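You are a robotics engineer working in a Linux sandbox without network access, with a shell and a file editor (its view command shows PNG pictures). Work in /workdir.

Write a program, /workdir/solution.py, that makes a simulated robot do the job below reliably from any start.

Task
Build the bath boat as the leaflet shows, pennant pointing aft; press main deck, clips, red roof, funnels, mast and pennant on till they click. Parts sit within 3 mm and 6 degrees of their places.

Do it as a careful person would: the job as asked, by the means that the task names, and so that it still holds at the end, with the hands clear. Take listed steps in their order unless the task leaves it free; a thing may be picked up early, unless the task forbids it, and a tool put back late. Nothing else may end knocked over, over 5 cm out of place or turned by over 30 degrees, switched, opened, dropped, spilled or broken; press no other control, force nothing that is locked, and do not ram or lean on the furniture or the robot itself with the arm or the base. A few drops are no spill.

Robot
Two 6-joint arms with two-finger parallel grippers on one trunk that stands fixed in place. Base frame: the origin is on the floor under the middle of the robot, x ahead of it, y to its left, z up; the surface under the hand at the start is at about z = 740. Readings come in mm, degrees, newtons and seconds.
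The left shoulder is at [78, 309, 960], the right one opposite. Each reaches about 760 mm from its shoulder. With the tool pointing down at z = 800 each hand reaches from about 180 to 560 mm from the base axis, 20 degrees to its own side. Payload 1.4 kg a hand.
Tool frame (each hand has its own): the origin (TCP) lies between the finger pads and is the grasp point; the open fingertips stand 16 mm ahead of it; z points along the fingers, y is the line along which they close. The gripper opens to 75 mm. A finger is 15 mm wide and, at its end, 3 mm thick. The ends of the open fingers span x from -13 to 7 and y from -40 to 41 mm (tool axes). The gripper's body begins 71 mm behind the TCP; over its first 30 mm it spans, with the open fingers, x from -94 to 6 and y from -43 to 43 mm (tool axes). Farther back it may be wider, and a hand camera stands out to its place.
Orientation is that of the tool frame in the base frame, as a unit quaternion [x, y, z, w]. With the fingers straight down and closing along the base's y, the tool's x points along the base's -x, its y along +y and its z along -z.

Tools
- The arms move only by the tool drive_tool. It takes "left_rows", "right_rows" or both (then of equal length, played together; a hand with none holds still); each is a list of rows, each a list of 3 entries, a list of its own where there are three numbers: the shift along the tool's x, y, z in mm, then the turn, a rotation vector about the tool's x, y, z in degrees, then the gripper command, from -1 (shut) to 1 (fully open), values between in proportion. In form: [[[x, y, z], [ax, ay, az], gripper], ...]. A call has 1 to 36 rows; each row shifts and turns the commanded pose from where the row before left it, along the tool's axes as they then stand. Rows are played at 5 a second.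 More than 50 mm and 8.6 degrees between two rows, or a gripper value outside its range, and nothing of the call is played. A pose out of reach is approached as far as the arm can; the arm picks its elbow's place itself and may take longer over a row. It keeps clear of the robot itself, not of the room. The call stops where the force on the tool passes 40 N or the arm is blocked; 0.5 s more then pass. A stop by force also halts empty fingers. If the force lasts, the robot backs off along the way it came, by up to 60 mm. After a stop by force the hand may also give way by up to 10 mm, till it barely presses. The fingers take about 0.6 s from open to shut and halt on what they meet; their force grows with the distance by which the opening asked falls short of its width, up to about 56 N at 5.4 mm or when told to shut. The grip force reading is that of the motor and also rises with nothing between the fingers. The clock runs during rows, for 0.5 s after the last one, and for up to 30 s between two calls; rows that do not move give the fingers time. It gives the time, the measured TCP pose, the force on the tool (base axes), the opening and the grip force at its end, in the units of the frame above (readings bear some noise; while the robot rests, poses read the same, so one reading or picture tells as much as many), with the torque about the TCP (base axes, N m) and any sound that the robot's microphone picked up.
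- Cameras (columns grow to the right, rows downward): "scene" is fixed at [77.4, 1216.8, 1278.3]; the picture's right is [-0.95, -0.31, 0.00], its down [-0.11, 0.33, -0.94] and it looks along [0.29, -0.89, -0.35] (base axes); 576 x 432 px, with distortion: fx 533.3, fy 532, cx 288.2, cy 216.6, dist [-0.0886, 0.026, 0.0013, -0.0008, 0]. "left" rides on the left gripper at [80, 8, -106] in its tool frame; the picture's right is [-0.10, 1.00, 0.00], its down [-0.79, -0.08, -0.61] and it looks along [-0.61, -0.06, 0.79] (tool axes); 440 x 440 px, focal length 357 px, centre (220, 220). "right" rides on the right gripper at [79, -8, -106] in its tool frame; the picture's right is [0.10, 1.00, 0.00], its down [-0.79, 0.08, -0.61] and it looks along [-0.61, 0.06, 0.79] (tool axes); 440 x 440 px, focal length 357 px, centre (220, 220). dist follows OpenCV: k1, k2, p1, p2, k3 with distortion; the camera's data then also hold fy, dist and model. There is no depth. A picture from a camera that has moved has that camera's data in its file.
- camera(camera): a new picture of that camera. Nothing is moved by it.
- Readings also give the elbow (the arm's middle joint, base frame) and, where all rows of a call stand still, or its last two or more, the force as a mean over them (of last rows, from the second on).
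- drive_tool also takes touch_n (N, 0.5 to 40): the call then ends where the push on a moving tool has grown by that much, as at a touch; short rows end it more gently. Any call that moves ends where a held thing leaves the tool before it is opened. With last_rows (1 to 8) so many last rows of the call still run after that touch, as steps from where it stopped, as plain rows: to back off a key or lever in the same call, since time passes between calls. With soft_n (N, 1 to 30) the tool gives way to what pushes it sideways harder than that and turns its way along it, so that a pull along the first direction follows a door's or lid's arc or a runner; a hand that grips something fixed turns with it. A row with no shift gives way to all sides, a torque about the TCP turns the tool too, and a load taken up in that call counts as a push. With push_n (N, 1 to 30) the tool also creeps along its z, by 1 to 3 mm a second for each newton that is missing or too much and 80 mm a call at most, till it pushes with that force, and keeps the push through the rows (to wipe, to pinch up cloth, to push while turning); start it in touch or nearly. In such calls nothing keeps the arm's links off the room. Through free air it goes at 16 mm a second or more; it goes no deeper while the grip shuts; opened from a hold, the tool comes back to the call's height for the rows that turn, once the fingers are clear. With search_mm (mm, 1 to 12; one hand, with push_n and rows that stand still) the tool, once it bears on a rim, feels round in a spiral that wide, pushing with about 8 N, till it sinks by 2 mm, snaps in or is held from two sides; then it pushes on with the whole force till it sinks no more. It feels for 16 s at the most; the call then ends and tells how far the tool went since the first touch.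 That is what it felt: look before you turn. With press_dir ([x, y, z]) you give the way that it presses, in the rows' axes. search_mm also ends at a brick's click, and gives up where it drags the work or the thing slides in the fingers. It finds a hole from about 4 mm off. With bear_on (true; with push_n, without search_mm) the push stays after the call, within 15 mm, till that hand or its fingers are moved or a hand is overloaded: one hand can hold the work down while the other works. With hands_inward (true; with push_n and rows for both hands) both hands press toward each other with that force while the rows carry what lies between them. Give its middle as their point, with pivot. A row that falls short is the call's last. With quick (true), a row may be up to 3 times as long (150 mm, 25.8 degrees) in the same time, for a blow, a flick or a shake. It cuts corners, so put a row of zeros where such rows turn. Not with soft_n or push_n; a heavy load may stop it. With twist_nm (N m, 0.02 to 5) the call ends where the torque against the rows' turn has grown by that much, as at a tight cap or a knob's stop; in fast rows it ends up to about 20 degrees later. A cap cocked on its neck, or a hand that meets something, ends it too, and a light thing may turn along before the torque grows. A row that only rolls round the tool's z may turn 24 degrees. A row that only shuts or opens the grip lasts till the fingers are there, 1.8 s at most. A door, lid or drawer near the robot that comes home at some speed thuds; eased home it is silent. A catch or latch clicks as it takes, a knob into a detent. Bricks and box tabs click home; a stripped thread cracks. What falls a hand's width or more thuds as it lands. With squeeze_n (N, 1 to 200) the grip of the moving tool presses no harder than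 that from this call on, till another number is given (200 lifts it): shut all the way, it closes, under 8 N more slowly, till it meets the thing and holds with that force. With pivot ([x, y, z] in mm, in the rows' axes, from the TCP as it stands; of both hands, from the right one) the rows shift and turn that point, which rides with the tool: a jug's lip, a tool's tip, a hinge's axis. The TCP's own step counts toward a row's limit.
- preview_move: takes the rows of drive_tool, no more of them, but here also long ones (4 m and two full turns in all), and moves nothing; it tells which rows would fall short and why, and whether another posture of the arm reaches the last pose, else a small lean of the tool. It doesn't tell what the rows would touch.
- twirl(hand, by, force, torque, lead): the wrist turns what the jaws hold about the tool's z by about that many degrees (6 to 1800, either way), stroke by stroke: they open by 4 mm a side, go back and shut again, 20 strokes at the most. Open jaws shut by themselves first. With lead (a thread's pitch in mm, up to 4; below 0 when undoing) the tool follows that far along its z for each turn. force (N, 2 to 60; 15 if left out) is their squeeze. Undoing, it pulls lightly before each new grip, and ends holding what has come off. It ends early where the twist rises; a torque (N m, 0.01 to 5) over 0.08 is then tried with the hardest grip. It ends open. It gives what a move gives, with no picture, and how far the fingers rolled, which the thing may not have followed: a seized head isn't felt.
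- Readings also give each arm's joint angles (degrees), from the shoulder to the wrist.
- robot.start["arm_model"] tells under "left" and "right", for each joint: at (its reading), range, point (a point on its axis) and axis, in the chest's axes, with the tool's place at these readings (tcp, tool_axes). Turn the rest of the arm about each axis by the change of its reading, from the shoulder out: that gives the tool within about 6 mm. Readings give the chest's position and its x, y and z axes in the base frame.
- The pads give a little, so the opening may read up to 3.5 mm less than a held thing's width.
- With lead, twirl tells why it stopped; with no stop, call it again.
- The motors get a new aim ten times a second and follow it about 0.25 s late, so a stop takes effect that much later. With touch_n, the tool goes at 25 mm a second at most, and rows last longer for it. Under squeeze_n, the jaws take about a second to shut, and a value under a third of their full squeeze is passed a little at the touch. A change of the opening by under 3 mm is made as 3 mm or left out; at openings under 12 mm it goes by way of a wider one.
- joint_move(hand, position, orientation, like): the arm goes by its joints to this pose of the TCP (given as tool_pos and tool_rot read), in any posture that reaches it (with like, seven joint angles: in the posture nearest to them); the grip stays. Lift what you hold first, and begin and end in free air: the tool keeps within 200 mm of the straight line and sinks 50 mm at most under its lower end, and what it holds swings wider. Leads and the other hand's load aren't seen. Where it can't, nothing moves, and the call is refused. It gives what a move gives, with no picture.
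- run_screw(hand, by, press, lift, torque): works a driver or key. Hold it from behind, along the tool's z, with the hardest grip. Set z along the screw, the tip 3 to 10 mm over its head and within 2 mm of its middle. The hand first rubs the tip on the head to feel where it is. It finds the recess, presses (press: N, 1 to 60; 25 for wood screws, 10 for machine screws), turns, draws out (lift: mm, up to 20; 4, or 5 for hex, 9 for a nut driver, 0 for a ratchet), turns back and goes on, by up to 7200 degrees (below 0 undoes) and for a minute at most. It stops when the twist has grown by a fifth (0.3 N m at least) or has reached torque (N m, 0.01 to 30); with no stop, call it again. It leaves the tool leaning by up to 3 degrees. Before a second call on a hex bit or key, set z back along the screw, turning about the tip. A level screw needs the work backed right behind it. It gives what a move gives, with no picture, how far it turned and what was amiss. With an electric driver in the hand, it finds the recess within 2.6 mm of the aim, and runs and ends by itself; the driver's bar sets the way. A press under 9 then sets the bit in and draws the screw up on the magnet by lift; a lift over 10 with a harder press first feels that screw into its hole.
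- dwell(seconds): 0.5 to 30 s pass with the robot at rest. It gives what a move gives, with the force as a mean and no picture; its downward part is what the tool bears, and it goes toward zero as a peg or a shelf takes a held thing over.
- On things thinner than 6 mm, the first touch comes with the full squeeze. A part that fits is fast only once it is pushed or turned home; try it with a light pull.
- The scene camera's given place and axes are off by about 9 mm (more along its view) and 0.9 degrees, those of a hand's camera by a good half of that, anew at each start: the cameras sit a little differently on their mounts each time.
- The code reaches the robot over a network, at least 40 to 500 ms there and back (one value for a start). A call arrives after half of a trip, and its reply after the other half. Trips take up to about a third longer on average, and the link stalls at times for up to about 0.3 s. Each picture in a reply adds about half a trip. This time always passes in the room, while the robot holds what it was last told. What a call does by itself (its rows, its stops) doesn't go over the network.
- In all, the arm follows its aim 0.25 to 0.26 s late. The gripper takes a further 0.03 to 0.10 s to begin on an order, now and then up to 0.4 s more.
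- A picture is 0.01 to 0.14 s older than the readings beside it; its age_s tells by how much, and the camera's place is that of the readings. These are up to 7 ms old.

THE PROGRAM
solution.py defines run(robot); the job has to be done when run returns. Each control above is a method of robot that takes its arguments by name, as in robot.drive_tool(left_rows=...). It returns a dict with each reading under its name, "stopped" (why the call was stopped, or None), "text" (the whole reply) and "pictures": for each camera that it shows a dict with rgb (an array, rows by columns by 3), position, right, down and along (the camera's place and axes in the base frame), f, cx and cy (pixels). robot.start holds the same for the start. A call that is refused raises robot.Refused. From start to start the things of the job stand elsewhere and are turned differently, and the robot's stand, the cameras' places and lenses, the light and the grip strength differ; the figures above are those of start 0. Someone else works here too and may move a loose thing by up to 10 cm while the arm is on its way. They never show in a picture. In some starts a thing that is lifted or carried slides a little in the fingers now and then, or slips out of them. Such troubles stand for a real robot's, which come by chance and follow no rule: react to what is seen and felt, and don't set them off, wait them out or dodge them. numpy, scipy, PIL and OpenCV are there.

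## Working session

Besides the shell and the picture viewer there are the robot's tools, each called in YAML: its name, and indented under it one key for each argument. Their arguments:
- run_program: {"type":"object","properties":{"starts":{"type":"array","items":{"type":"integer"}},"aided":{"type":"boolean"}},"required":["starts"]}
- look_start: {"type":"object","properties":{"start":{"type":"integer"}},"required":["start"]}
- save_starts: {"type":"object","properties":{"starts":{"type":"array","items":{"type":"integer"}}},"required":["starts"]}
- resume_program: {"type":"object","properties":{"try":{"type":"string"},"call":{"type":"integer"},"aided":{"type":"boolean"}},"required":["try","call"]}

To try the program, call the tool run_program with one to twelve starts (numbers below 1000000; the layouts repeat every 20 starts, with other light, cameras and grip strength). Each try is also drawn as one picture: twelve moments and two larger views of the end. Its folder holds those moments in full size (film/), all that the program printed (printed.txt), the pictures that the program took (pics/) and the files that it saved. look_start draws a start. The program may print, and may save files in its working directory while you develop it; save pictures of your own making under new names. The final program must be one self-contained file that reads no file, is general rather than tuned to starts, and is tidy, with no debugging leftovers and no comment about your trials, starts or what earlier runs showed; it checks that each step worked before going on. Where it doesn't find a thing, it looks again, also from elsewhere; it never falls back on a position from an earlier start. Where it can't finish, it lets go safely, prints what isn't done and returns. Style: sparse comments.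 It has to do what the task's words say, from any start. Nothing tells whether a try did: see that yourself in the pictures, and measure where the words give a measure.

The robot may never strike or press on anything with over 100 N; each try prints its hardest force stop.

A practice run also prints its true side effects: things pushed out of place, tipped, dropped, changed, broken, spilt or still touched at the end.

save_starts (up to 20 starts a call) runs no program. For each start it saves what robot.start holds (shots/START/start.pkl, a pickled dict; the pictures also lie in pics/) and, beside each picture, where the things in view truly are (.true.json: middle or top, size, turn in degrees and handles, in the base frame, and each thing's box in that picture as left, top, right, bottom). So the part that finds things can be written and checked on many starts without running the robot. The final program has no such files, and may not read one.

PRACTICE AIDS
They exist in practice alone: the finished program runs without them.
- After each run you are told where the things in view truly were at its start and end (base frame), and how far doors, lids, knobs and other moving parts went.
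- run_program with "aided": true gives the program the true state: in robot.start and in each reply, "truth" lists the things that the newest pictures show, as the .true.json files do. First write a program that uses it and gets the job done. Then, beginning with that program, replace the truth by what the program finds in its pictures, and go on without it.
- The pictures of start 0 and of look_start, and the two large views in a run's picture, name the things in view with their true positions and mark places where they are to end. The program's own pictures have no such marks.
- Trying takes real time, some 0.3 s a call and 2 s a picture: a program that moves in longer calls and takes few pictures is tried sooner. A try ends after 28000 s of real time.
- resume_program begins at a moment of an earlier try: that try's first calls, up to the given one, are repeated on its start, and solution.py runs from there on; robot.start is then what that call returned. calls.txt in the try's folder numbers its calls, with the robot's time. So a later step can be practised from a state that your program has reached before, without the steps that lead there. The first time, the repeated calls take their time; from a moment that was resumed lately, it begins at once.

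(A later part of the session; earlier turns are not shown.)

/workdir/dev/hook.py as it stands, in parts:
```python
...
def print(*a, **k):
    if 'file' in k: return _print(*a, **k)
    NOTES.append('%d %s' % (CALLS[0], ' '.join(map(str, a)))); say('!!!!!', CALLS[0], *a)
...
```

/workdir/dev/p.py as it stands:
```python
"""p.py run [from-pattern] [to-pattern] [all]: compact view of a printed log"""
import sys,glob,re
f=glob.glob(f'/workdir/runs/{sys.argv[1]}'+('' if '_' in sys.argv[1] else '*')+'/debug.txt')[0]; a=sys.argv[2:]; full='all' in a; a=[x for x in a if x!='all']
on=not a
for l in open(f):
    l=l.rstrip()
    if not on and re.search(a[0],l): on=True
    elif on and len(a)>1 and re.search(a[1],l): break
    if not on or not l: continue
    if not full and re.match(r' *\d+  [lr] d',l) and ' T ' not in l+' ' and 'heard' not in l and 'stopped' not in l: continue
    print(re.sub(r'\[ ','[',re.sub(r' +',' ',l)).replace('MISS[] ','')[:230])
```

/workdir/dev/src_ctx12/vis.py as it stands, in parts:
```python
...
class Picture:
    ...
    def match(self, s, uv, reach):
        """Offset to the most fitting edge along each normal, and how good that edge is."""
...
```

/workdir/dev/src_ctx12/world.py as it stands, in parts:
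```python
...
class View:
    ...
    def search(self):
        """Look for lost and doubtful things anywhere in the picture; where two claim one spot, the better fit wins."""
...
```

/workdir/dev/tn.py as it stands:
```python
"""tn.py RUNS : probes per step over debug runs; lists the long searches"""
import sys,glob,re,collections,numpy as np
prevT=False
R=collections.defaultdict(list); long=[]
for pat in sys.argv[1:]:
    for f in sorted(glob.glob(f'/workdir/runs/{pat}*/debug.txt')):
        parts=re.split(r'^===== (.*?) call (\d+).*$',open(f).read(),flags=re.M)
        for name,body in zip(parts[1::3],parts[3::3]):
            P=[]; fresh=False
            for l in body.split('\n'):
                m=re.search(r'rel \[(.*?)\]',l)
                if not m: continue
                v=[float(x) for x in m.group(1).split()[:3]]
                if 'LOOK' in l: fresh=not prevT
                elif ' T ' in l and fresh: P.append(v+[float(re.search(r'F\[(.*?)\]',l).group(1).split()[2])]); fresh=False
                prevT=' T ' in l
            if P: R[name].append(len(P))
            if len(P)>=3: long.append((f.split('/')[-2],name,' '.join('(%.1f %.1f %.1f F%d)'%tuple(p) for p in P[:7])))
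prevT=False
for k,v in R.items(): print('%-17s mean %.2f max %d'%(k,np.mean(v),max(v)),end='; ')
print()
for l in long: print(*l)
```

```bash
cd /workdir; export OMP_NUM_THREADS=1 OPENBLAS_NUM_THREADS=1; python3 dev/p.py 052_start86 "===== motor" "===== ballast" | cut -c1-210
```

```text
===== motor call 34 t 54.9
 grasp hull 0 left yaw -1 pitch 9 -> 10 spin 0 at [-98.6 0. 33. ] cost 1.9 thing [510.7 51.8 740.2] -91.0 down [-0. 0. -1.] 0.1s
 36 LOOK#15 l hull:79 deck:93 0.4s
 39 LOOK#16 l hull:72 deck:92 0.3s
 46 l d[0.2 -0.2 -0. ] e F[0 1 0] o22.4 T
 49 LOOK#17 l hull:75 wheel:72 0.6s
 grasp motor 1 left yaw 1 pitch 5 -> 5 spin 0 at [0. 0. 10.] cost 3.7 thing [427.2 364.1 744.4] -89.0 down [0. 0. -1.] 0.2s
 51 LOOK#18 l deck:89 wheel:84 cabin:85 balla:89 motor:86 clip:84 clip:80 0.3s
 54 LOOK#19 l wheel:76 motor:77 cabin:90 balla:80 clip:74 clip:77 0.3s
 58 LOOK#20 l motor:80 deck:98 wheel:78 cabin:91 balla:86 clip:78 clip:78 0.3s
 60 LOOK#21 l motor:69 hull:69 0.6s
 62 LOOK#22 l motor:75 hull:70 rel [-1.7 1.2 29.4 -0.6 -0.1 0.4] 0.6s
 64 LOOK#23 l motor:79 hull:67 rel [-1.6 1.1 10.6 -0.3 0.1 0.2] 0.6s
 71 l d[-1.1 -0.1 -1.8] e[-1.1 0. 7.5] F[0 0 20] o47.0 T rel [0.2 -0.7 8.7 -0.5 -0.1 0. ]
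 73 LOOK#24 l motor:68 hull:64 slip[2. 0. 9.7 -0.3 2.7 -0.2] rel [-0.1 -1.9 1.3 -2.7 0.5 0.1] 0.8s
 77 l d[-0.9 0.5 -1.8] e[-0.9 0.5 6.7] F[2 -2 17] o47.0 T rel [-1. -3.6 7.8 -0.3 0.2 -0. ]
 79 LOOK#25 l motor:74 hull:68 rel [0.2 -2.3 11.6 -0.5 0.4 -0. ] 0.7s
 83 l d[0.7 -0.1 -9.1] e[0.5 0.2 -0.4] F[0 0 3] o47.0 T rel [-0. -1.2 0.9 -0. 0.1 0.1]
 84 l d[-0.4 -0. -0.8] e[0.2 -0. 3.1] F[1 0 10] o47.0 T rel [0. -1.7 0.1 -0.1 0.1 0.2]
 85 LOOK#26 l motor:71 hull:65 rel [0.4 -1. 0.6 -0. 0.2 -0.1] 0.9s
 86 l d[0.7 0.3 0.5] e[0.7 0.3 0.9] F[2 -2 4] o47.0 T rel [0.2 -0.2 1.2 0.1 0. 0.1]
 87 l d[0.1 -0.4 0.5] e F[0 0 0] o62.1 T
 90 LOOK#27 l hull:70 motor:77 own[0.6 -0.6 -0.5 0.5 0.2 0.2] 0.7s
 PLACED motor [0.6 -0.6 -0.5 0.5 0.2 0.2] click False hull [355.6 43.3 740.4] -88.7
```

```bash
cd /workdir; export OMP_NUM_THREADS=1 OPENBLAS_NUM_THREADS=1; python3 dev/tp.py 052; grep -n "=====\|PLACED" runs/052_start86/debug.txt | cut -c1-170 | head -12
```

```text
052_start85 n 5 yaw 0.2 +-0.2 dz -0.7 [-0.4  0.8  1.   1.2  0.8]
052_start86 n 5 yaw -0.3 +-0.2 dz -0.5 [-0.4 -0.2 -0.5 -0.  -0.1]
052_start87 n 5 yaw -0.9 +-0.2 dz -0.7 [-1.2 -0.7 -0.9 -0.5 -1.1]
052_start88 n 6 yaw -0.4 +-0.2 dz -0.5 [-0.7 -0.6  0.1  0.3  0.5  0.4]
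052_start89 n 2 yaw 0.6 +-0.4 dz -0.4 [ 0.8  0.4]
052_start90 n 5 yaw -0.1 +-0.2 dz -0.2 [-0.7 -0.   0.6  0.5  0. ]
052_start91 n 5 yaw -0.5 +-0.2 dz -0.8 [-1.2 -0.3  0.2  0.3 -0.3]
052_start92 n 5 yaw -0.1 +-0.2 dz -0.3 [-0.7  0.6  0.6  0.6  0.6]
30:===== motor call 34 t 54.9
89:   PLACED motor [ 0.6 -0.6 -0.5  0.5  0.2  0.2] click False hull [ 355.6   43.3  740.4] -88.7
90:===== ballast call 90 t 120.1
121:   PLACED ballast [ 0.8 -0.3  0.1  0.1 -0.1  0.8] click False hull [ 356.4   42.6  740.5] -88.1
122:===== deck call 119 t 153.1
249:===== deck call 243 t 287.4
296:   PLACED deck [ 0.5  0.1 -0.5 -0.5 -0.   0.1] click True hull [ 366.3   34.8  739.9] -87.3
297:===== wheel call 287 t 378.6
328:   PLACED wheel [ 0.5  0.1  0.2 -0.1  3.3 -0. ] click False hull [ 366.8   35.9  739.9] -87.2
329:===== port clip call 316 t 411.7
375:   PLACED port clip [ 0.2  0.2  0.3 -0.1 -0.   0.2] click True hull [ 367.7   36.9  740.8] -87.6
376:===== starboard clip call 360 t 462.9
```

```bash
cd /workdir; export OMP_NUM_THREADS=1 OPENBLAS_NUM_THREADS=1; sed -n 122,296p runs/052_start86/debug.txt | grep -v "^ *[0-9]*  [lr] d.* $" | cut -c1-190 | sed 's/  */ /g' | head -120; sed -n 122,296p runs/052_start86/debug.txt | grep " T " | sed 's/  */ /g' | cut -c1-150
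```

```text
===== deck call 119 t 153.1
 grasp deck 3 left yaw 1 pitch 25 -> 25 spin 0 at [-32. 0. 8.] cost 5.6 thing [ 629.1 364.9 744.2] -89.0 down [ 0. 0. -1.] 0.0s
 121 LOOK#36 l deck:86 MISS[] 0.2s
 124 LOOK#37 l deck:82 MISS[] 0.3s
 127 LOOK#38 l deck:79 MISS[] 0.5s
 129 LOOK#39 l deck:81 hull:59 balla:86 motor:65 sun:86 funne:91 MISS[] rel [ 1.2 -1.3 42.7 -0.3 0.3 -0.3] 1.7s
 131 LOOK#40 l deck:82 hull:74 sun:95 funne:96 MISS[] rel [ 0.1 -0.9 17.5 -0.4 -0.6 -0.1] 0.9s
 137 LOOK#41 l deck:82 hull:81 sun:74 funne:95 MISS[] rel [ 1.2 -3.2 13. -0. 0.5 -0.1] 0.6s
 146 LOOK#42 l deck:79 hull:76 funne:94 MISS[] rel [ 0.1 -2.3 14.4 -1.1 -0. -0.3] 0.8s
 153 LOOK#43 l deck:81 hull:75 funne:91 MISS[] rel [-0.1 -2.1 14.6 -0.5 0.4 -0. ] 0.6s
 159 LOOK#44 l deck:82 hull:77 funne:75 MISS[] rel [-0.6 -1.4 13. -0.1 0.2 -0.4] 0.6s
 167 LOOK#45 l deck:82 hull:78 funne:85 MISS[] rel [ 1.1 -1.3 15.3 -0.1 0.1 -0.5] 0.6s
 176 LOOK#46 l deck:80 hull:76 funne:95 MISS[] rel [-2. -1.8 14.2 -0.6 0.5 -0.2] 0.5s
 181 LOOK#47 l deck:81 hull:75 funne:76 MISS[] rel [ 1. 0.2 14.4 -0.2 -0.1 -0.7] 0.4s
 187 LOOK#48 l deck:80 hull:78 funne:94 MISS[] rel [-1.4 -3.5 15.1 -0.1 0.2 0.1] 0.4s
 194 LOOK#49 l deck:80 hull:79 funne:97 MISS[] rel [-1.9 -2.3 13.9 -0.4 0.2 -0. ] 0.5s
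 203 LOOK#50 l deck:81 hull:80 funne:71 MISS[] rel [-0.8 -2. 12.4 -0.3 0.8 0. ] 0.4s
 212 LOOK#51 l deck:80 hull:78 funne:92 MISS[] rel [-1.1 -3.6 15.6 -0.2 0.2 0.1] 0.5s
 221 LOOK#52 l deck:80 hull:85 funne:81 MISS[] rel [-1.8 -0.9 11.6 -0.2 0.6 -0.5] 0.5s
 229 LOOK#53 l deck:80 hull:73 funne:90 MISS[] rel [ 2.7 -1. 16.4 -0.1 0.2 -0.3] 0.5s
 236 LOOK#54 l deck:80 hull:71 cabin:97 wheel:79 clip:95 sun:61 MISS[] 0.6s
 238 LOOK#55 l deck:82 cabin:95 wheel:80 sun:69 MISS[] 0.4s
!!!!! 243 Trouble: the deck does not go in
===== deck call 243 t 287.4
 245 LOOK#56 l deck:85 cabin:93 MISS[] MOVED['deck 3[ 5.7 2.3 6.8]'] 0.4s
 247 LOOK#57 l hull:62 deck:83 cabin:98 wheel:77 clip:86 MISS[] MOVED['deck 3[ 5.7 2.2 5.9]'] 0.8s
 249 LOOK#58 l deck:87 cabin:86 wheel:66 clip:90 MISS[] MOVED['deck 3[ 5.3 1.7 6.4]'] 0.5s
 VERDICT deck 3 3 views 0.81 [ 304.6 391.7 756.2] down [ 0. -0. -1.] z [-0.1 -0. 1. ] 50s
 grasp deck 3 left yaw -46 pitch 13 -> 10 spin 0 at [-32. 0. 8.] cost 2.7 thing [ 305. 391.5 746.4] -135.4 down [ 0. -0. -1.] 0.0s
 251 LOOK#59 l deck:84 cabin:98 wheel:78 clip:83 MISS[] 0.5s
 254 LOOK#60 l deck:85 MISS[] 0.3s
 257 LOOK#61 l deck:84 cabin:96 wheel:72 MISS[] 0.4s
 259 LOOK#62 l deck:83 hull:71 MISS[] rel [-9.4 -1.5 45.9 -0.1 0.6 0.3] 1.2s
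 261 LOOK#63 l deck:85 hull:63 MISS[] rel [-0.6 2.8 13.1 0.1 -0.5 0.3] 2.0s
 270 LOOK#64 l deck:84 hull:59 MISS[] rel [-3.4 -3.2 13.5 -0.4 0.5 -0.4] 1.8s
 279 LOOK#65 l deck:82 hull:72 MISS[] rel [ 1.2 0. 1.1 -0.8 0.4 -0. ] 0.9s
 282 l d[-0.3 -0. -1.4] e[ 5.7 -12.6 8.3] F[ 0 1 20] o67.2 T rel [ 0.4 -0.7 -1.4 -0.7 0.2 -0.1] {'heard': 'snap'}
 287 LOOK#66 l hull:81 deck:80 MISS[] 1.2s
 PLACED deck [ 0.5 0.1 -0.5 -0.5 -0. 0.1] click True hull [ 366.3 34.8 739.9] -87.3
 135 l d[ 6.1 -1.5 -3. ] e[ 5.9 -1.6 5.3] F[-4 2 13] o67.2 T rel [ 1.6 7.1 8.4 1. -0.8 0.1] 
 144 l d[-0.4 0.3 -3.8] e[-0.4 0.4 4.7] F[-2 -3 13] o67.2 T rel [-0.4 -1. 7.7 0.2 0.6 -0.4] 
 151 l d[ 0. 1.1 -2.8] e[-0.1 1.1 5.6] F[-2 -1 12] o67.2 T rel [-1.6 -0.8 8.5 0.7 0.7 -0.1] 
 157 l d[ 1.9 -0.7 -2.2] e[ 1.8 -0.8 6.1] F[-2 -2 16] o67.2 T rel [ 0.7 2.9 9.3 0. -0. 0.4] 
 165 l d[ 0.6 0.7 -2.5] e[ 0.5 0.8 5.4] F[-3 0 11] o67.2 T rel [-0.4 -0.5 8.3 0.2 0.8 -0.5] 
 174 l d[-0.2 1.3 -3.2] e[-0.3 1.3 4.8] F[-3 -1 14] o67.5 T rel [-2.7 -1.5 7.6 -0. 0.7 -0.6] 
 179 l d[ 2.6 -0.9 -2.8] e[ 2.5 -0.9 6.1] F[-5 2 15] o67.2 T rel [ 1.9 3.8 9.4 -0.1 -0.1 -0. ] 
 185 l d[ 0.7 1.6 -2.4] e[ 0.6 1.6 5.4] F[-1 -2 14] o67.2 T rel [-2.3 -1.7 8.3 0.1 0.4 -0.6] 
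 192 l d[-0.9 1.3 -3.2] e[-1. 1.3 5. ] F[-3 -3 17] o67.2 T rel [-2.7 -0.6 7.8 -0.1 0.6 -0.2] 
 201 l d[ 0.5 1.6 -1.7] e[ 0.4 1.6 6.5] F[-3 0 18] o67.2 T rel [ 1.1 1.7 9.4 0.4 -0.2 0.3] 
 210 l d[ 0.3 1.1 -3.9] e[ 0.1 1.1 4.3] F[-2 0 11] o67.2 T rel [-2.3 -2.4 7.3 0.1 1.1 0. ] 
 219 l d[-0.2 0.6 -2.9] e[-0.3 0.6 5.8] F[-7 2 22] o67.2 T rel [ 0.4 2.9 8.7 0.2 -0. 0.2] 
 227 l d[ 0.7 0.8 -2.3] e[ 0.6 0.8 5.9] F[-1 -2 12] o67.2 T rel [-0.5 -1.7 8.9 -0.1 0.2 -0.1] 
 233 l d[-0.3 0.3 -3.4] e[-0.3 0.3 5. ] F[-2 -3 14] o67.2 T rel [-2.7 -1.9 8. 0.1 0.3 -0.4] 
 239 l d[-1.7 1.7 -6.5] e[ 0.8 1.3 0.8] F[ 0 -1 1] o67.2 T 
 240 l d[ 1.6 -0.4 -2.4] e[ 2.2 0.6 1.3] F[-2 -1 4] o67.2 T 
 241 l d[ 1.5 0.8 -1.1] e[ 3.6 1.4 3.1] F[-2 -1 7] o67.2 T 
 242 l d[ 0.5 0.1 0.6] e F[ 0 0 0] o75.1 T 
 268 l d[-0.9 -1.2 -3.7] e[-0.9 -1.2 4.5] F[-2 3 8] o67.2 T rel [ 2.6 -0.3 8. 0. -1.6 0.3] 
 277 l d[ 0.4 -0.3 -6.3] e[ 0.6 -0.3 1.9] F[-1 2 3] o67.2 T rel [ 0.8 -0. 4.9 -0.9 0.4 -0.2] 
 278 l d[ 0.2 -2.2 -3.4] e[ 0.7 -2.5 4.5] F[-1 3 10] o67.2 T rel [ 3.2 0.1 1.8 -0.8 -0.2 -0.2] 
 280 l d[-0.6 0.5 -0.9] e[ 4.1 -8.8 5.9] F[-1 3 13] o67.2 T rel [ 0.8 -0.5 0.3 -0.6 0.2 -0.1] 
 281 l d[ 0.1 0.4 -0.3] e[ 5.2 -10.8 7.6] F[-1 2 15] o67.2 T rel [ 0.3 -0.4 -0.2 -0.7 0.5 -0. ] 
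 282 l d[-0.3 -0. -1.4] e[ 5.7 -12.6 8.3] F[ 0 1 20] o67.2 T rel [ 0.4 -0.7 -1.4 -0.7 0.2 -0.1] {'heard': 'snap'}
 283 l d[ 0.7 -1.9 2.2] e[ 0.7 -1.7 0.7] F[ 2 0 4] o67.2 T rel [ 2.5 -0. 1. -0.5 -0.2 -0.1] 
 284 l d[ 0.1 -0.1 0.3] e F[ 0 0 0] o75.1 T 
```

```bash
cd /workdir; export OMP_NUM_THREADS=1 OPENBLAS_NUM_THREADS=1; python3 dev/tn.py 046 047 050 052 | cut -c1-200; sed -n 122,150p runs/052_start86/debug.txt | sed 's/  */ /g' | cut -c1-170
```

```text
motor             mean 1.06 max 3; ballast           mean 1.09 max 2; deck              mean 1.45 max 14; wheel             mean 1.00 max 1; port clip         mean 1.00 max 1; starboard clip    mean 1
046_start56 pennant (-0.9 0.2 8.9 F8) (-2.7 -0.5 8.8 F6) (-1.3 0.5 9.0 F4)
046_start63 green sailor (-1.4 -0.0 2.2 F3) (-2.2 0.9 3.2 F6) (-1.5 -0.1 1.3 F1)
046_start64 green sailor (-1.7 -0.0 2.7 F2) (-2.6 -0.4 1.9 F1) (-0.7 0.4 1.3 F1)
046_start66 port funnel (-0.8 0.8 8.1 F1) (-3.0 0.3 9.5 F10) (-0.3 0.7 5.1 F2)
046_start66 pennant (0.3 -0.9 10.7 F13) (-0.0 1.1 10.6 F11) (0.3 0.1 10.7 F10) (-2.9 1.5 6.2 F1)
046_start68 green sailor (-0.4 0.5 3.2 F4) (-2.2 0.0 3.2 F9) (-0.6 -0.7 1.3 F1)
047_start69 sun deck (1.4 1.5 6.0 F16) (1.0 -1.9 3.9 F1) (0.6 0.1 2.1 F2)
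047_start70 wheelhouse (-0.9 0.6 7.7 F7) (-0.1 1.7 7.0 F8) (0.0 1.2 3.8 F1)
047_start73 blue sailor (-1.2 -0.6 2.5 F1) (-2.7 0.5 3.3 F8) (-1.6 -0.3 2.1 F1) (-1.1 0.8 -0.1 F5)
047_start74 wheelhouse (-0.2 -0.0 6.3 F2) (0.0 2.2 7.8 F8) (0.2 0.0 5.1 F1)
047_start75 green sailor (0.1 -0.1 2.5 F3) (-2.9 1.8 3.8 F9) (0.2 -0.0 2.7 F6) (-1.9 0.2 3.2 F7) (-1.4 1.2 3.3 F8) (-0.4 -0.3 3.2 F2) (-2.8 1.2 3.9 F8)
047_start76 green sailor (-0.7 -0.4 3.3 F7) (-1.0 0.1 3.1 F6) (-0.3 -0.0 2.9 F7) (-1.0 -0.8 2.8 F5) (-0.6 1.3 3.7 F8) (-0.6 -1.5 2.7 F5) (-2.0 1.8 4.8 F9)
047_start76 blue sailor (-0.6 0.0 2.9 F4) (-1.9 -0.1 2.6 F8) (-0.6 -0.1 1.4 F1)
050_start77 port funnel (-0.8 -0.2 9.1 F8) (-0.5 -0.2 8.5 F10) (-0.9 0.2 8.8 F10) (-2.5 0.3 10.1 F11) (-1.3 0.1 9.2 F11) (0.6 -0.4 6.8 F1)
050_start79 pennant (-0.4 0.7 10.8 F10) (-0.3 -0.3 10.8 F9) (0.9 -0.8 10.3 F10) (-2.8 0.9 7.7 F2)
050_start83 green sailor (-0.3 0.3 3.2 F5) (-0.6 0.7 3.3 F9) (-0.5 -1.0 2.2 F2)
050_start84 port funnel (-1.5 -0.7 8.3 F1) (-3.1 0.1 9.8 F10) (-0.3 -0.6 6.2 F1)
052_start85 green sailor (-1.4 0.0 3.5 F4) (-1.6 0.2 3.1 F8) (-0.6 -0.3 0.5 F1)
052_start85 pennant (0.4 0.1 10.6 F11) (-0.5 -0.6 10.4 F11) (0.0 0.7 10.6 F9) (-1.2 -0.3 10.5 F11) (-0.2 0.6 10.4 F10) (-0.0 -0.7 10.4 F8) (-2.9 0.6 7.3 F1)
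052_start86 motor (0.2 -0.7 8.7 F20) (-1.0 -3.6 7.8 F17) (-0.0 -1.2 0.9 F3)
052_start86 deck (1.6 7.1 8.4 F13) (-0.4 -1.0 7.7 F13) (-1.6 -0.8 8.5 F12) (0.7 2.9 9.3 F16) (-0.4 -0.5 8.3 F11) (-2.7 -1.5 7.6 F14) (1.9 3.8 9.4 F15)
052_start86 roof (-0.7 -0.4 3.3 F1) (-0.5 3.2 4.9 F10) (-0.5 0.8 3.9 F6) (0.8 2.5 0.4 F4)
052_start86 port funnel (-0.8 -0.5 10.7 F12) (0.9 -1.3 10.4 F13) (1.2 -0.6 10.3 F14) (-2.3 -1.1 5.3 F1)
052_start87 wheelhouse (-0.7 0.4 7.3 F9) (-1.6 2.8 8.1 F9) (0.4 0.1 6.6 F6) (-0.7 1.9 6.9 F8) (0.3 1.1 7.1 F5) (-1.0 -0.2 3.9 F2)
052_start89 pennant (0.3 -0.5 10.6 F9) (0.4 -0.7 10.7 F9) (0.4 -0.7 10.2 F9) (-2.7 1.5 9.0 F4)
052_start92 pennant (-1.0 0.4 9.3 F9) (-1.9 0.0 9.7 F7) (-1.2 0.6 9.8 F7) (-2.1 -0.0 6.3 F2)
===== deck call 119 t 153.1
 grasp deck 3 left yaw 1 pitch 25 -> 25 spin 0 at [-32. 0. 8.] cost 5.6 thing [ 629.1 364.9 744.2] -89.0 down [ 0. 0. -1.] 0.0s
 120 l d[ 264.3 387.8 8. ] e[-2.1 2.7 3.3] F[-1 0 0] o75.1 
 121 LOOK#36 l deck:86 MISS[] 0.2s
 122 l d[ 5. -3.4 -38.2] e[ 1.6 0.2 2.2] F[-3 -1 1] o75.1 
 123 l d[ -2.6 1.1 -28.1] e[-1.1 0.5 -1.9] F[ 0 0 1] o75.1 
 124 LOOK#37 l deck:82 MISS[] 0.3s
 125 l d[ 0.5 0.6 -0.3] e F[ 2 0 1] o67.2 
 126 l d[-1.2 -1.1 24.7] e[-0.8 -1. -4.6] F[ 0 0 -3] o67.2 
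 127 LOOK#38 l deck:79 MISS[] 0.5s
 128 l d[-271.3 -342. 50.2] e[ 0.3 0.1 0. ] F[ 2 -2 -3] o67.2 rel [-0.1 0.1 43.9 -0. 0.1 -0.1] 
 129 LOOK#39 l deck:81 hull:59 balla:86 motor:65 sun:86 funne:91 MISS[] rel [ 1.2 -1.3 42.7 -0.3 0.3 -0.3] 1.7s
 130 l d[ 1.9 2.5 -26.8] e[ 0.2 1. 2. ] F[-1 0 1] o67.2 rel [-1.1 1.3 16.3 0.3 -0.4 0.2] 
 131 LOOK#40 l deck:82 hull:74 sun:95 funne:96 MISS[] rel [ 0.1 -0.9 17.5 -0.4 -0.6 -0.1] 0.9s
 132 l d[ 1.5 1.1 -4.6] e[ 0.6 0.8 -0.3] F[ 0 0 0] o67.2 rel [-0.9 0.7 12.9 -0.4 -0.6 0.1] 
 133 l d[ 0.1 -0.3 -1.2] e[ 0.6 0.3 -0. ] F[ 0 0 1] o67.2 rel [-0.6 0.8 11.6 -0.4 -0.6 -0. ] 
 134 l d[-0.3 -0.4 -0.5] e[ 0.2 0. -0.2] F[ 0 0 1] o67.2 rel [-0.2 0.5 11.1 -0.4 -0.6 -0. ] 
 135 l d[ 6.1 -1.5 -3. ] e[ 5.9 -1.6 5.3] F[-4 2 13] o67.2 T rel [ 1.6 7.1 8.4 1. -0.8 0.1] 
 136 l d[-5. 1. 5.6] e[ 1.6 -0.2 -2.5] F[ 0 0 -2] o67.2 rel [ 0. 1.7 13.4 0.2 0.2 -0. ] 
 137 LOOK#41 l deck:82 hull:81 sun:74 funne:95 MISS[] rel [ 1.2 -3.2 13. -0. 0.5 -0.1] 0.6s
 138 l d[ 0.1 0.1 0.3] e[-1.5 -1. 1.5] F[ 0 1 -1] o67.2 rel [ 1.1 -3. 13.4 0.1 0.4 -0.1] 
 139 l d[ 1. 1.4 -1.3] e[-0.5 0.5 0.2] F[-2 1 1] o67.2 rel [-0.3 -1.9 12.2 0.2 0.4 0. ] 
 140 l d[ 1.1 0.8 -0.7] e[ 0.4 0.8 -0.1] F[-1 1 1] o67.2 rel [-1. -0.8 11.5 0.1 0.4 0. ] 
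 141 l d[-0.6 0.4 -0.3] e[-0.6 0.9 -0.1] F[ 0 -1 -1] o67.2 rel [-1.4 -1.4 11.2 0.1 0.3 0. ] 
 142 l d[ 0.2 -1.8 0.6] e[-0.2 -1. 0.6] F[-2 2 -1] o67.2 rel [ 0.4 -1.2 11.9 0.2 0.3 -0. ] 
 143 l d[ 0.9 0.5 -0.2] e[ 0.7 -0. 0.2] F[-1 1 -1] o67.2 rel [-0. -0.3 11.7 0.2 0.3 -0. ] 
 144 l d[-0.4 0.3 -3.8] e[-0.4 0.4 4.7] F[-2 -3 13] o67.2 T rel [-0.4 -1. 7.7 0.2 0.6 -0.4] 
 145 l d[ 0.1 0.4 6.7] e[ 0.2 0.4 -1.4] F[ 0 0 -2] o67.2 rel [-0.5 -0.8 14.7 -0.3 -0.1 -0.1] 
 146 LOOK#42 l deck:79 hull:76 funne:94 MISS[] rel [ 0.1 -2.3 14.4 -1.1 -0. -0.3] 0.8s
```

```bash
cd /workdir; cat src/world.py | sed -n 1,330p
```

```text
from kin import *

# Doubts of an arm's readings: joint offsets, shift of its base, sag, place of the fingers, play of the joints.
ARM_DOUBT = np.r_[0.6, 1.0, 1.0, 2.5, 1.5, 2.0, 8.0, 3.0, 3.0, 0.7, 0.7, 1.2, 1.5, [1.0] * 3, [0.4] * 3, [0.13] * 6]
LOOSE, FALLEN, PERCHED = (30, 30, 0.5, 0.4, 0.4, 30), (30, 30, 3, 4, 4, 30), (30, 30, 15, 12, 12, 30)
SLIP, JOLT, ASKEW = (3, 0.3, 3, 1.5, 8, 1.5), (4, 4, 1, 1, 1, 2), (4, 4, 3, 5, 5, 6)
GOOD_FIT, FIRST_FIT, SURE_FIT = 0.38, 0.5, 0.72


def spread(T, sigma, frame=None):
    """Covariance, in the frame T, of moves along the base's axes or along those of another frame."""
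    B = adjoint(inv(T) @ (pose(p=T[:3, 3]) if frame is None else frame))
    return B * np.square(sigma) @ B.T


class Frame:
    pose = np.eye(4)

    def lever(self, size):
        return np.zeros((6, size))


TABLE_TOP = Frame()


class Thing:
    def __init__(self, kind, key, first):
        self.kind, self.key, self.slot = kind, key, slice(first, first + 6)
        self.shape = SHAPES[kind]
        self.parent, self.local = None, at(500, 0, TRAY)
        self.placed, self.handled, self.fallen, self.trust = False, False, False, 0.0
        self.laid_up = np.zeros(3)  # where its top pointed when it was laid down
        self.least_share = 0.3 if self.shape.radius > 100 else 0.6

    @property
    def pose(self):
        return (self.parent or TABLE_TOP).pose @ self.local

    @property
    def centre(self):
        return apply(self.pose, self.shape.centre)

    def lever(self, size):
        """How the pose, in its own frame, follows the estimated quantities."""
        M = adjoint(inv(self.local)) @ self.parent.lever(size)
        M[:, self.slot] += np.eye(6)
        return M

    def adjust(self, step):
        self.local = self.local @ twist(step[self.slot])

    def rests_on(self, other):
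        return self is other or isinstance(self.parent, Thing) and self.parent.rests_on(other)

    def meets(self, shape, T):
        between = inv(self.pose) @ T
        return any((np.abs(apply(place, a.skin[::5]) - b.centre) < np.ptp(b.V, axis=0) / 2).all(1).mean() > 0.04
                   for a, b, place in ((shape, self.shape, between), (self.shape, shape, inv(between))))


class Hand:
    """Where a hand truly is: its reading, put right by the estimated errors of its arm."""

    def __init__(self, side, first):
        self.side, self.slot = side, slice(first, first + len(ARM_DOUBT))
        self.errors = np.zeros(len(ARM_DOUBT))
        self.read = self.pose = self.mount = self.given_mount = np.eye(4)
        self.opening = 75.0
        self.warmth = np.zeros(1)

    def loads(self, T):
        axes, points, _ = posture(self.side, T)
        return axes, points, (np.cross(apply(T, [-40, 0, -110]) - points, -UP) * axes).sum(1)[1:5] / 300

    def truly(self, T):
        axes, points, load = self.loads(T)
        e = self.errors
        T = bent(T, axes, points, e[:6] + e[19:] + np.r_[0, load * e[9:13], 0])
        return pose(p=e[6:9]) @ T @ twist(e[13:19])

    def reading_for(self, T):
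        read = T
        for _ in range(4):
            read = read @ twist(untwist(inv(self.truly(read)) @ T))
        return read

    def lever(self, size):
        axes, points, load = self.loads(self.read)
        R = self.read[:3, :3]
        J = np.c_[np.radians(np.cross(axes, self.read[:3, 3] - points)) @ R, axes @ R].T
        M = np.zeros((6, size))
        M[:, self.slot] = np.hstack([J, np.r_[R.T, np.zeros((3, 3))], J[:, 1:5] * load, np.eye(6), J])
        return M

    def adjust(self, step):
        self.errors = self.errors + step[self.slot]
        self.pose = self.truly(self.read)


class World:
    """Kalman filter over the errors of both arms and the poses of all parts."""

    def __init__(self):
        n = len(ARM_DOUBT)
        self.hands = {'left': Hand('left', 0), 'right': Hand('right', n)}
        kinds = ['hull'] + [step.kind for step in STEPS]
        self.things = [Thing(kind, f'{kind} {i}', 2 * n + 6 * i) for i, kind in enumerate(kinds)]
        self.hull, self.stands = self.things[0], np.zeros((0, 3))
        self.size = 2 * n + 6 * len(kinds)
        self.cov = np.diag(np.r_[ARM_DOUBT, ARM_DOUBT, np.zeros(6 * len(kinds))] ** 2)

    def known(self):
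        return [thing for thing in self.things if thing.parent]

    def boat(self):
        return [thing for thing in self.known() if thing.rests_on(self.hull)]

    def obstacles(self, without):
        things = [t for t in self.known() if t not in without and not isinstance(t.parent, Hand)]
        return np.vstack([self.stands] + [apply(t.pose, t.shape.skin) for t in things])

    def bears(self, thing, T):
        """Whether at that pose there would be something for a thing to rest on."""
        points = apply(T, thing.shape.skin[::3])
        low, gap = points[:, 2].min(), cKDTree(self.obstacles([thing])).query(points, distance_upper_bound=10)[0].min()
        return low > TABLE - 8 and (low < TRAY + 10 or gap < 10)

    def note(self, hand, read):
        """Take a new reading; the farther the arm went, the less is known of its play."""
        moved = norm(untwist(inv(hand.read) @ read) * [1, 1, 1, 4, 4, 4])
        if moved > 0.4:
            keep, play = np.exp(-moved / 12), np.arange(hand.slot.stop - 6, hand.slot.stop)
            hand.errors[-6:] *= keep
            self.cov[play] *= keep
            self.cov[:, play] *= keep
            drift = (0.015 * ARM_DOUBT[:-6]) ** 2 * min(moved, 300) / 100
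            self.cov[hand.slot, hand.slot] += np.diag(np.r_[drift, (1 - keep ** 2) * ARM_DOUBT[-6:] ** 2])
        hand.read, hand.pose = read, hand.truly(read)

    def doubt(self, thing, sigma, frame=None):
        self.cov[thing.slot, thing.slot] += spread(thing.pose, sigma, frame)

    def put(self, thing, parent, T, sigma, frame=None):
        thing.parent, thing.local = parent, inv(parent.pose) @ T
        self.cov[thing.slot], self.cov[:, thing.slot] = 0, 0
        self.doubt(thing, sigma, frame)

    def align(self, thing, goal):
        """Of the frames in which a part looks the same, take the one that is turned least from a goal."""
        twins = [at(yaw=yaw) @ pose(rot('y', roll)) for yaw in range(0, 360, SYMMETRY.get(thing.kind, 90))
                 for roll in range(0, 360, 60 if thing.kind == 'wheel' else 360)]
        turn = max(twins, key=lambda turn: np.trace(inv(goal) @ thing.pose @ turn))
        B, thing.local = adjoint(inv(turn)), thing.local @ turn
        self.cov[thing.slot] = B @ self.cov[thing.slot]
        self.cov[:, thing.slot] = self.cov[:, thing.slot] @ B.T

    def relative(self, thing, other):
        """Pose of a thing as seen from a hand or another thing, its lever and its covariance."""
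        T = inv(other.pose) @ thing.pose
        M = thing.lever(self.size) - adjoint(inv(T)) @ other.lever(self.size)
        return T, M, M @ self.cov @ M.T + 1e-6 * np.eye(6)

    def fuse(self, thing, hand, seen, H):
        for _ in range(2):
            T, M, S = self.relative(thing, hand)
            step = self.cov @ M.T @ np.linalg.solve(S, untwist(inv(T) @ seen))
            for item in self.known() + list(self.hands.values()):
                item.adjust(step)
        gain = M @ self.cov
        self.cov = self.cov - gain.T @ np.linalg.solve(np.eye(6) + H @ S, H) @ gain
        self.cov = (self.cov + self.cov.T) / 2


Landing = namedtuple('Landing', 'evidence odds pose fit')


class Fit:
    def __init__(self, T, H=None, score=0.0, points=0, strain=0.0, extent=1.0):
        self.T, self.H, self.score, self.points, self.strain = T, H, score, points, strain
        self.good = score > GOOD_FIT and strain < 40
        self.merit = score * np.exp(-0.005 * strain) * np.sqrt(extent)


class View:
    """One picture of a hand's camera, and the fitting of parts to it."""

    def __init__(self, world, hand, rgb):
        if len(hand.warmth) < 20000:
            hand.warmth = np.r_[hand.warmth, warmth_of(rgb)]
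        self.world, self.hand, self.picture = world, hand, Picture(rgb, np.median(hand.warmth))
        self.gripper = gripper_shape(hand.opening), inv(hand.mount)
        self.seen, self.missed = {}, set()

    def __contains__(self, thing):
        return thing in self.seen

    def from_base(self):
        return inv(self.hand.pose @ self.hand.mount)

    def scene(self, without=()):
        C = self.from_base()
        return {'gripper': self.gripper, **{t.key: (t.shape, C @ t.pose) for t in self.world.known() if t not in without}}

    def grazes(self, fit):
        return self.from_base()[:3, 2] @ unit(fit.T[:3, 3]) > -0.26

    def edges(self, group, T, scene):
        """The visible edge points of things that move as one, in the frame of the first, which is at T."""
        places = [inv(group[0].pose) @ thing.pose for thing in group] if group[1:] else [np.eye(4)]
        scene = {**scene, **{thing.key: (thing.shape, T @ place) for thing, place in zip(group, places)}}
        step = np.clip(group[0].shape.radius * FOCAL / max(T[2, 3], 50) / 25, 2.0, 5.0)
        tables = [visible_edges(thing.key, scene, self.from_base()[:3, 2], step) for thing in group]
        for s, place in zip(tables, places):
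            s['P'] = apply(place, s['P'])
        return {key: np.concatenate([s[key] for s in tables]) for key in tables[0]}

    def starts(self, s, T, S):
        """Poses to fit from: the best places on a grid over the directions in which the prior is widest."""
        s = pick(s, slice(None, None, len(s['P']) // 130 + 1))
        uv = project(apply(T, s['P']))
        axes = np.linalg.cholesky(S).T
        moves = np.array([project(apply(T @ twist(0.01 * v), s['P'])) - uv for v in axes]) / 0.01
        across = (moves * s['n']).sum(2)
        ways = np.linalg.svd(across)[0].T
        spreads = np.percentile(np.abs(ways @ across), 92, axis=1)
        grids = [np.arange(-n, n + 1) * step / max(spread, 0.1)
                 for spread, step, most in zip(spreads, (2.5, 2.5, 5), (16, 16, 2))
                 for n in [int(min(2.5 * spread / step, most))]]
        steps = np.stack(np.meshgrid(*grids), -1).reshape(-1, 3)
        steps = steps[norm(steps) < 3]
        score = self.picture.agreement(s, uv[:, None] + np.einsum('gk,knd->ngd', steps @ ways[:3], moves, optimize=True))
        score *= np.exp(-0.025 * norm(steps) ** 2)
        found, least = [], 0.8 * score.max()
        while len(found) < 3 and score.max() > least:
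            best = steps[score.argmax()]
            found.append(T @ twist(best @ ways[:3] @ axes))
            score[norm((steps - best) * spreads[:3]) < 6] = 0
        return found, max(min(spreads[0], 2.5), spreads[3])

    def refine(self, group, T, prior, S, scene, reaches, expected):
        stiffness, s, laid = np.linalg.inv(S), None, T
        for reach in reaches:
            if s is None or np.abs(project(apply(T, s['P'])) - project(apply(laid, s['P']))).max() > 3:
                s, laid = self.edges(group, T, scene), T
                if len(s['P']) < 12:
                    return Fit(T)
            offset, strength = self.picture.match(s, project(apply(T, s['P'])), reach)
            H, g = edge_terms(s, T, offset, edge_weight(offset, strength, reach), group[0].kind not in SYMMETRY)
            T = T @ twist(np.linalg.solve(H + stiffness, g + stiffness @ untwist(inv(T) @ prior)))
        weight = np.where(s['inner'] == s['outer'], 0.5, 1.0)
        score = np.average(strength * np.exp(-0.5 * (offset / 1.1) ** 2), weights=weight)
        error = untwist(inv(prior) @ T)
        return Fit(T, H, score, len(offset), error @ stiffness @ error, min(len(offset) / expected, 1))

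    def fit(self, group, prior, S, scene, near=False):
        """The pose near a prior one (camera frame, covariance S) at which the edges match best."""
        s = self.edges(group, prior, scene)
        if len(s['P']) < 12:
            return Fit(prior)
        starts, slack = ([], 2) if near else self.starts(s, prior, S)
        reaches = [r for r in (9, 6, 4) if r < 2.5 * slack] + [3, 2, 2]
        fits = [self.refine(group, T, prior, S, scene, reaches, len(s['P'])) for T in starts or [prior]]
        best = max(fits, key=lambda fit: fit.merit)
        if 0.3 < best.score < SURE_FIT:
            fits.append(self.refine(group, best.T, prior, S, scene, (12, 9, 9, 6, 4, 3, 2, 2), len(s['P'])))
        return max(fits, key=lambda fit: fit.merit)

    def follow(self, thing, jolts=(), riders=(), near=False):
        """Fit a thing where it is expected; with jolts (covariances), also try whether it has been shifted."""
        T, _, S = self.world.relative(thing, self.hand)
        group, prior, scene = [thing, *riders], inv(self.hand.mount) @ T, self.scene()
        fit, shifted = self.fit(group, prior, S, scene, near), 0
        for jolt, doubtful in zip(jolts if fit.points else (), (0.8, 0.5)):
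            other = self.fit(group, prior, S + jolt, scene) if fit.merit < doubtful else fit
            if other.good and other.merit > 1.1 * fit.merit and other.points > 25:
                fit, shifted = other, jolt
        if fit.good or thing.parent is self.hand and fit.score > 0.25 and fit.strain < 12:
            loose = thing.parent is TABLE_TOP and thing is not self.world.hull
            blur = 0.4 if riders else 12 * max(SURE_FIT - fit.score, 0) * loose
            H = np.linalg.solve(np.eye(6) + fit.H * np.repeat([blur, blur / 2], 3) ** 2, fit.H)
            self.world.cov[thing.slot, thing.slot] += shifted
            self.world.fuse(thing, self.hand, self.hand.mount @ fit.T, H)
            self.seen[thing] = fit
            self.missed.discard(thing)
        elif thing not in self.seen and fit.points > 25:
            if riders and fit.points > 150 or self.share(thing, prior, scene) > thing.least_share:
                self.missed.add(thing)
        return fit

    def share(self, thing, T, scene):
        """The part of a thing that lies in the picture and is not hidden."""
        X = apply(T, thing.shape.skin[::len(thing.shape.skin) // 60])
        uv = project(X)
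        depth = cast(uv, {key: item for key, item in scene.items() if key != thing.key})[0]
        return (in_frame(uv) & (depth > X[:, 2] - 2)).mean()

    def likeness(self, thing, T, scene):
        """How well the picture inside a thing's outline suits it: the right colours, and no edges but its own."""
        uv = np.argwhere(silhouette(thing.shape, T, shrink=2))[:, ::-1] * 2 + 0.5
        _, _, colour, owner = cast(uv, {**scene, thing.key: (thing.shape, T)})
        use = owner == thing.key
        x, y = uv[use].astype(int).T
        known = cKDTree(project(apply(T, self.edges([thing], T, scene)['sharp']))).query(uv[use])[0] < 3.5
        stray = np.clip(np.sqrt(self.picture.tensor[y, x, ::2].sum(1)) / 0.06 - 1, 0, 1) * ~known
        return np.sqrt(self.picture.maybe[colour[use], y, x].mean()) * np.exp(-2.5 * stray.mean())

    def showing(self, things):
        """Those of the things that lie in the picture, the largest first."""
        def size(thing):
            T = self.from_base() @ thing.pose
            uv = np.clip(project(apply(T, thing.shape.V)), 0, SIDE)
            return np.ptp(uv, axis=0).prod() * (apply(T, thing.shape.centre)[2] > 20 - 0.5 * thing.shape.radius)

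        return sorted((thing for thing in things if size(thing) > 400), key=size, reverse=True)

    def follow_boat(self, suspects):
        world, hull = self.world, self.world.hull
        riders = [t for t in world.boat() if t.placed and t not in suspects and t.kind != 'wheel']
        world.doubt(hull, (0.3, 0.3, 0, 0, 0, 0.2))
        T, _, S = world.relative(hull, self.hand)
        jolt, prior = spread(hull.pose, JOLT), inv(self.hand.mount) @ T
        here = self.fit([hull, *riders], prior, S, self.scene())
        if here.merit < 0.65:
            here = max(here, self.fit([hull, *riders], prior, S + jolt, self.scene()), key=lambda fit: fit.merit)
        if here.merit < 0.65 and (here.points > 100 or not hull.trust):
            guess, there = self.relocate([hull, *riders])
            if there.score > max(FIRST_FIT, 1.2 * here.score) and there.points > max(100, here.points / 2):
                if self.adopt(hull, guess, there, LOOSE, riders):
                    return
        self.follow(hull, [jolt], self.showing(riders))
```

```bash
cd /workdir; export OMP_NUM_THREADS=1 OPENBLAS_NUM_THREADS=1; cat dev/tn.py; cat > dev/tq.py <<'E'
"""tq.py RUNS : where (rel x,y) probes entered and where they did not, per step"""
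import sys,glob,re,collections,numpy as np
from PIL import Image, ImageDraw
data=collections.defaultdict(list)
for pre in sys.argv[1:]:
  for d in sorted(glob.glob(f'/workdir/runs/{pre}_*')):
    L=open(d+'/debug.txt').read().split('\n'); step=None; prev=None; probes=[]
    def flush():
        for k,p in enumerate(probes): data[step].append((*p,k==len(probes)-1))
    for i,l in enumerate(L):
        if l.startswith('====='):
            flush(); probes=[]; step=re.match(r'===== (.*) call',l).group(1); prev=None; continue
        m=re.search(r' T rel \[([^\]]*)\]',l)
        if m and prev is not None and ' T ' not in prev and 'LOOK' not in prev:
            probes.append(tuple(map(float,m.group(1).split()))[:3])
        prev=l
    flush()
names=[k for k in data if data[k]]
im=Image.new('RGB',(5*260,4*260),'white'); D=ImageDraw.Draw(im)
for n,k in enumerate(names[:20]):
    ox,oy=n%5*260+130,n//5*260+130
    D.line([ox-120,oy,ox+120,oy],fill='grey'); D.line([ox,oy-120,ox,oy+120],fill='grey'); D.text((ox-125,oy-125),k,fill='black')
    for r in (1,2,3): D.ellipse([ox-30*r,oy-30*r,ox+30*r,oy+30*r],outline='lightgrey')
    for x,y,z,ok in data[k]:
        D.ellipse([ox+30*x-3,oy-30*y-3,ox+30*x+3,oy-30*y+3],fill='green' if ok else 'red')
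    a=np.array([p[:2] for p in data[k] if p[3]]); print(k,len(a),a.mean(0).round(1),a.std(0).round(1),'fails',sum(not p[3] for p in data[k]))
im.save('/tmp/m.png')
E
python3 dev/tq.py 046 047 050 052
```

```text
"""tn.py RUNS : probes per step over debug runs; lists the long searches"""
import sys,glob,re,collections,numpy as np
prevT=False
R=collections.defaultdict(list); long=[]
for pat in sys.argv[1:]:
    for f in sorted(glob.glob(f'/workdir/runs/{pat}*/debug.txt')):
        parts=re.split(r'^===== (.*?) call (\d+).*$',open(f).read(),flags=re.M)
        for name,body in zip(parts[1::3],parts[3::3]):
            P=[]; fresh=False
            for l in body.split('\n'):
                m=re.search(r'rel \[(.*?)\]',l)
                if not m: continue
                v=[float(x) for x in m.group(1).split()[:3]]
                if 'LOOK' in l: fresh=not prevT
                elif ' T ' in l and fresh: P.append(v+[float(re.search(r'F\[(.*?)\]',l).group(1).split()[2])]); fresh=False
                prevT=' T ' in l
            if P: R[name].append(len(P))
            if len(P)>=3: long.append((f.split('/')[-2],name,' '.join('(%.1f %.1f %.1f F%d)'%tuple(p) for p in P[:7])))
prevT=False
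for k,v in R.items(): print('%-17s mean %.2f max %d'%(k,np.mean(v),max(v)),end='; ')
print()
for l in long: print(*l)
motor 32 [0.1 0.2] [0.5 0.6] fails 2
ballast 31 [0.7 0.3] [0.5 0.6] fails 3
deck 33 [0.1 0.1] [0.7 0.6] fails 15
wheel 32 [0.1 0.1] [0.5 0.5] fails 0
port clip 32 [0.  0.5] [0.5 0.4] fails 34
starboard clip 32 [-0.5 -1.1] [0.4 0.4] fails 35
cabin 32 [ 0.3 -0.1] [0.5 0.5] fails 1
sun deck 32 [-0.2  0. ] [0.5 0.8] fails 6
life ring 32 [ 0.  -0.1] [0.6 0.6] fails 0
wheelhouse 32 [-0.3  0.3] [0.5 0.6] fails 9
roof 32 [-0.2  0.2] [0.5 0.7] fails 3
orange sailor 32 [-0.2 -0. ] [0.5 0.4] fails 0
green sailor 34 [-0.7 -0.2] [0.8 0.6] fails 39
blue sailor 32 [-1.  0.] [0.9 0.6] fails 8
mast 31 [-0.2  0.3] [0.3 0.4] fails 0
port funnel 32 [-0.2  0.1] [0.9 0.5] fails 13
starboard funnel 32 [-0.9  0.2] [0.5 0.5] fails 0
pennant 32 [-1.5  0.6] [0.8 0.5] fails 27
port crown 32 [-0.7  0.2] [0.6 0.5] fails 3
starboard crown 32 [-0.5  0. ] [0.4 0.5] fails 0
```

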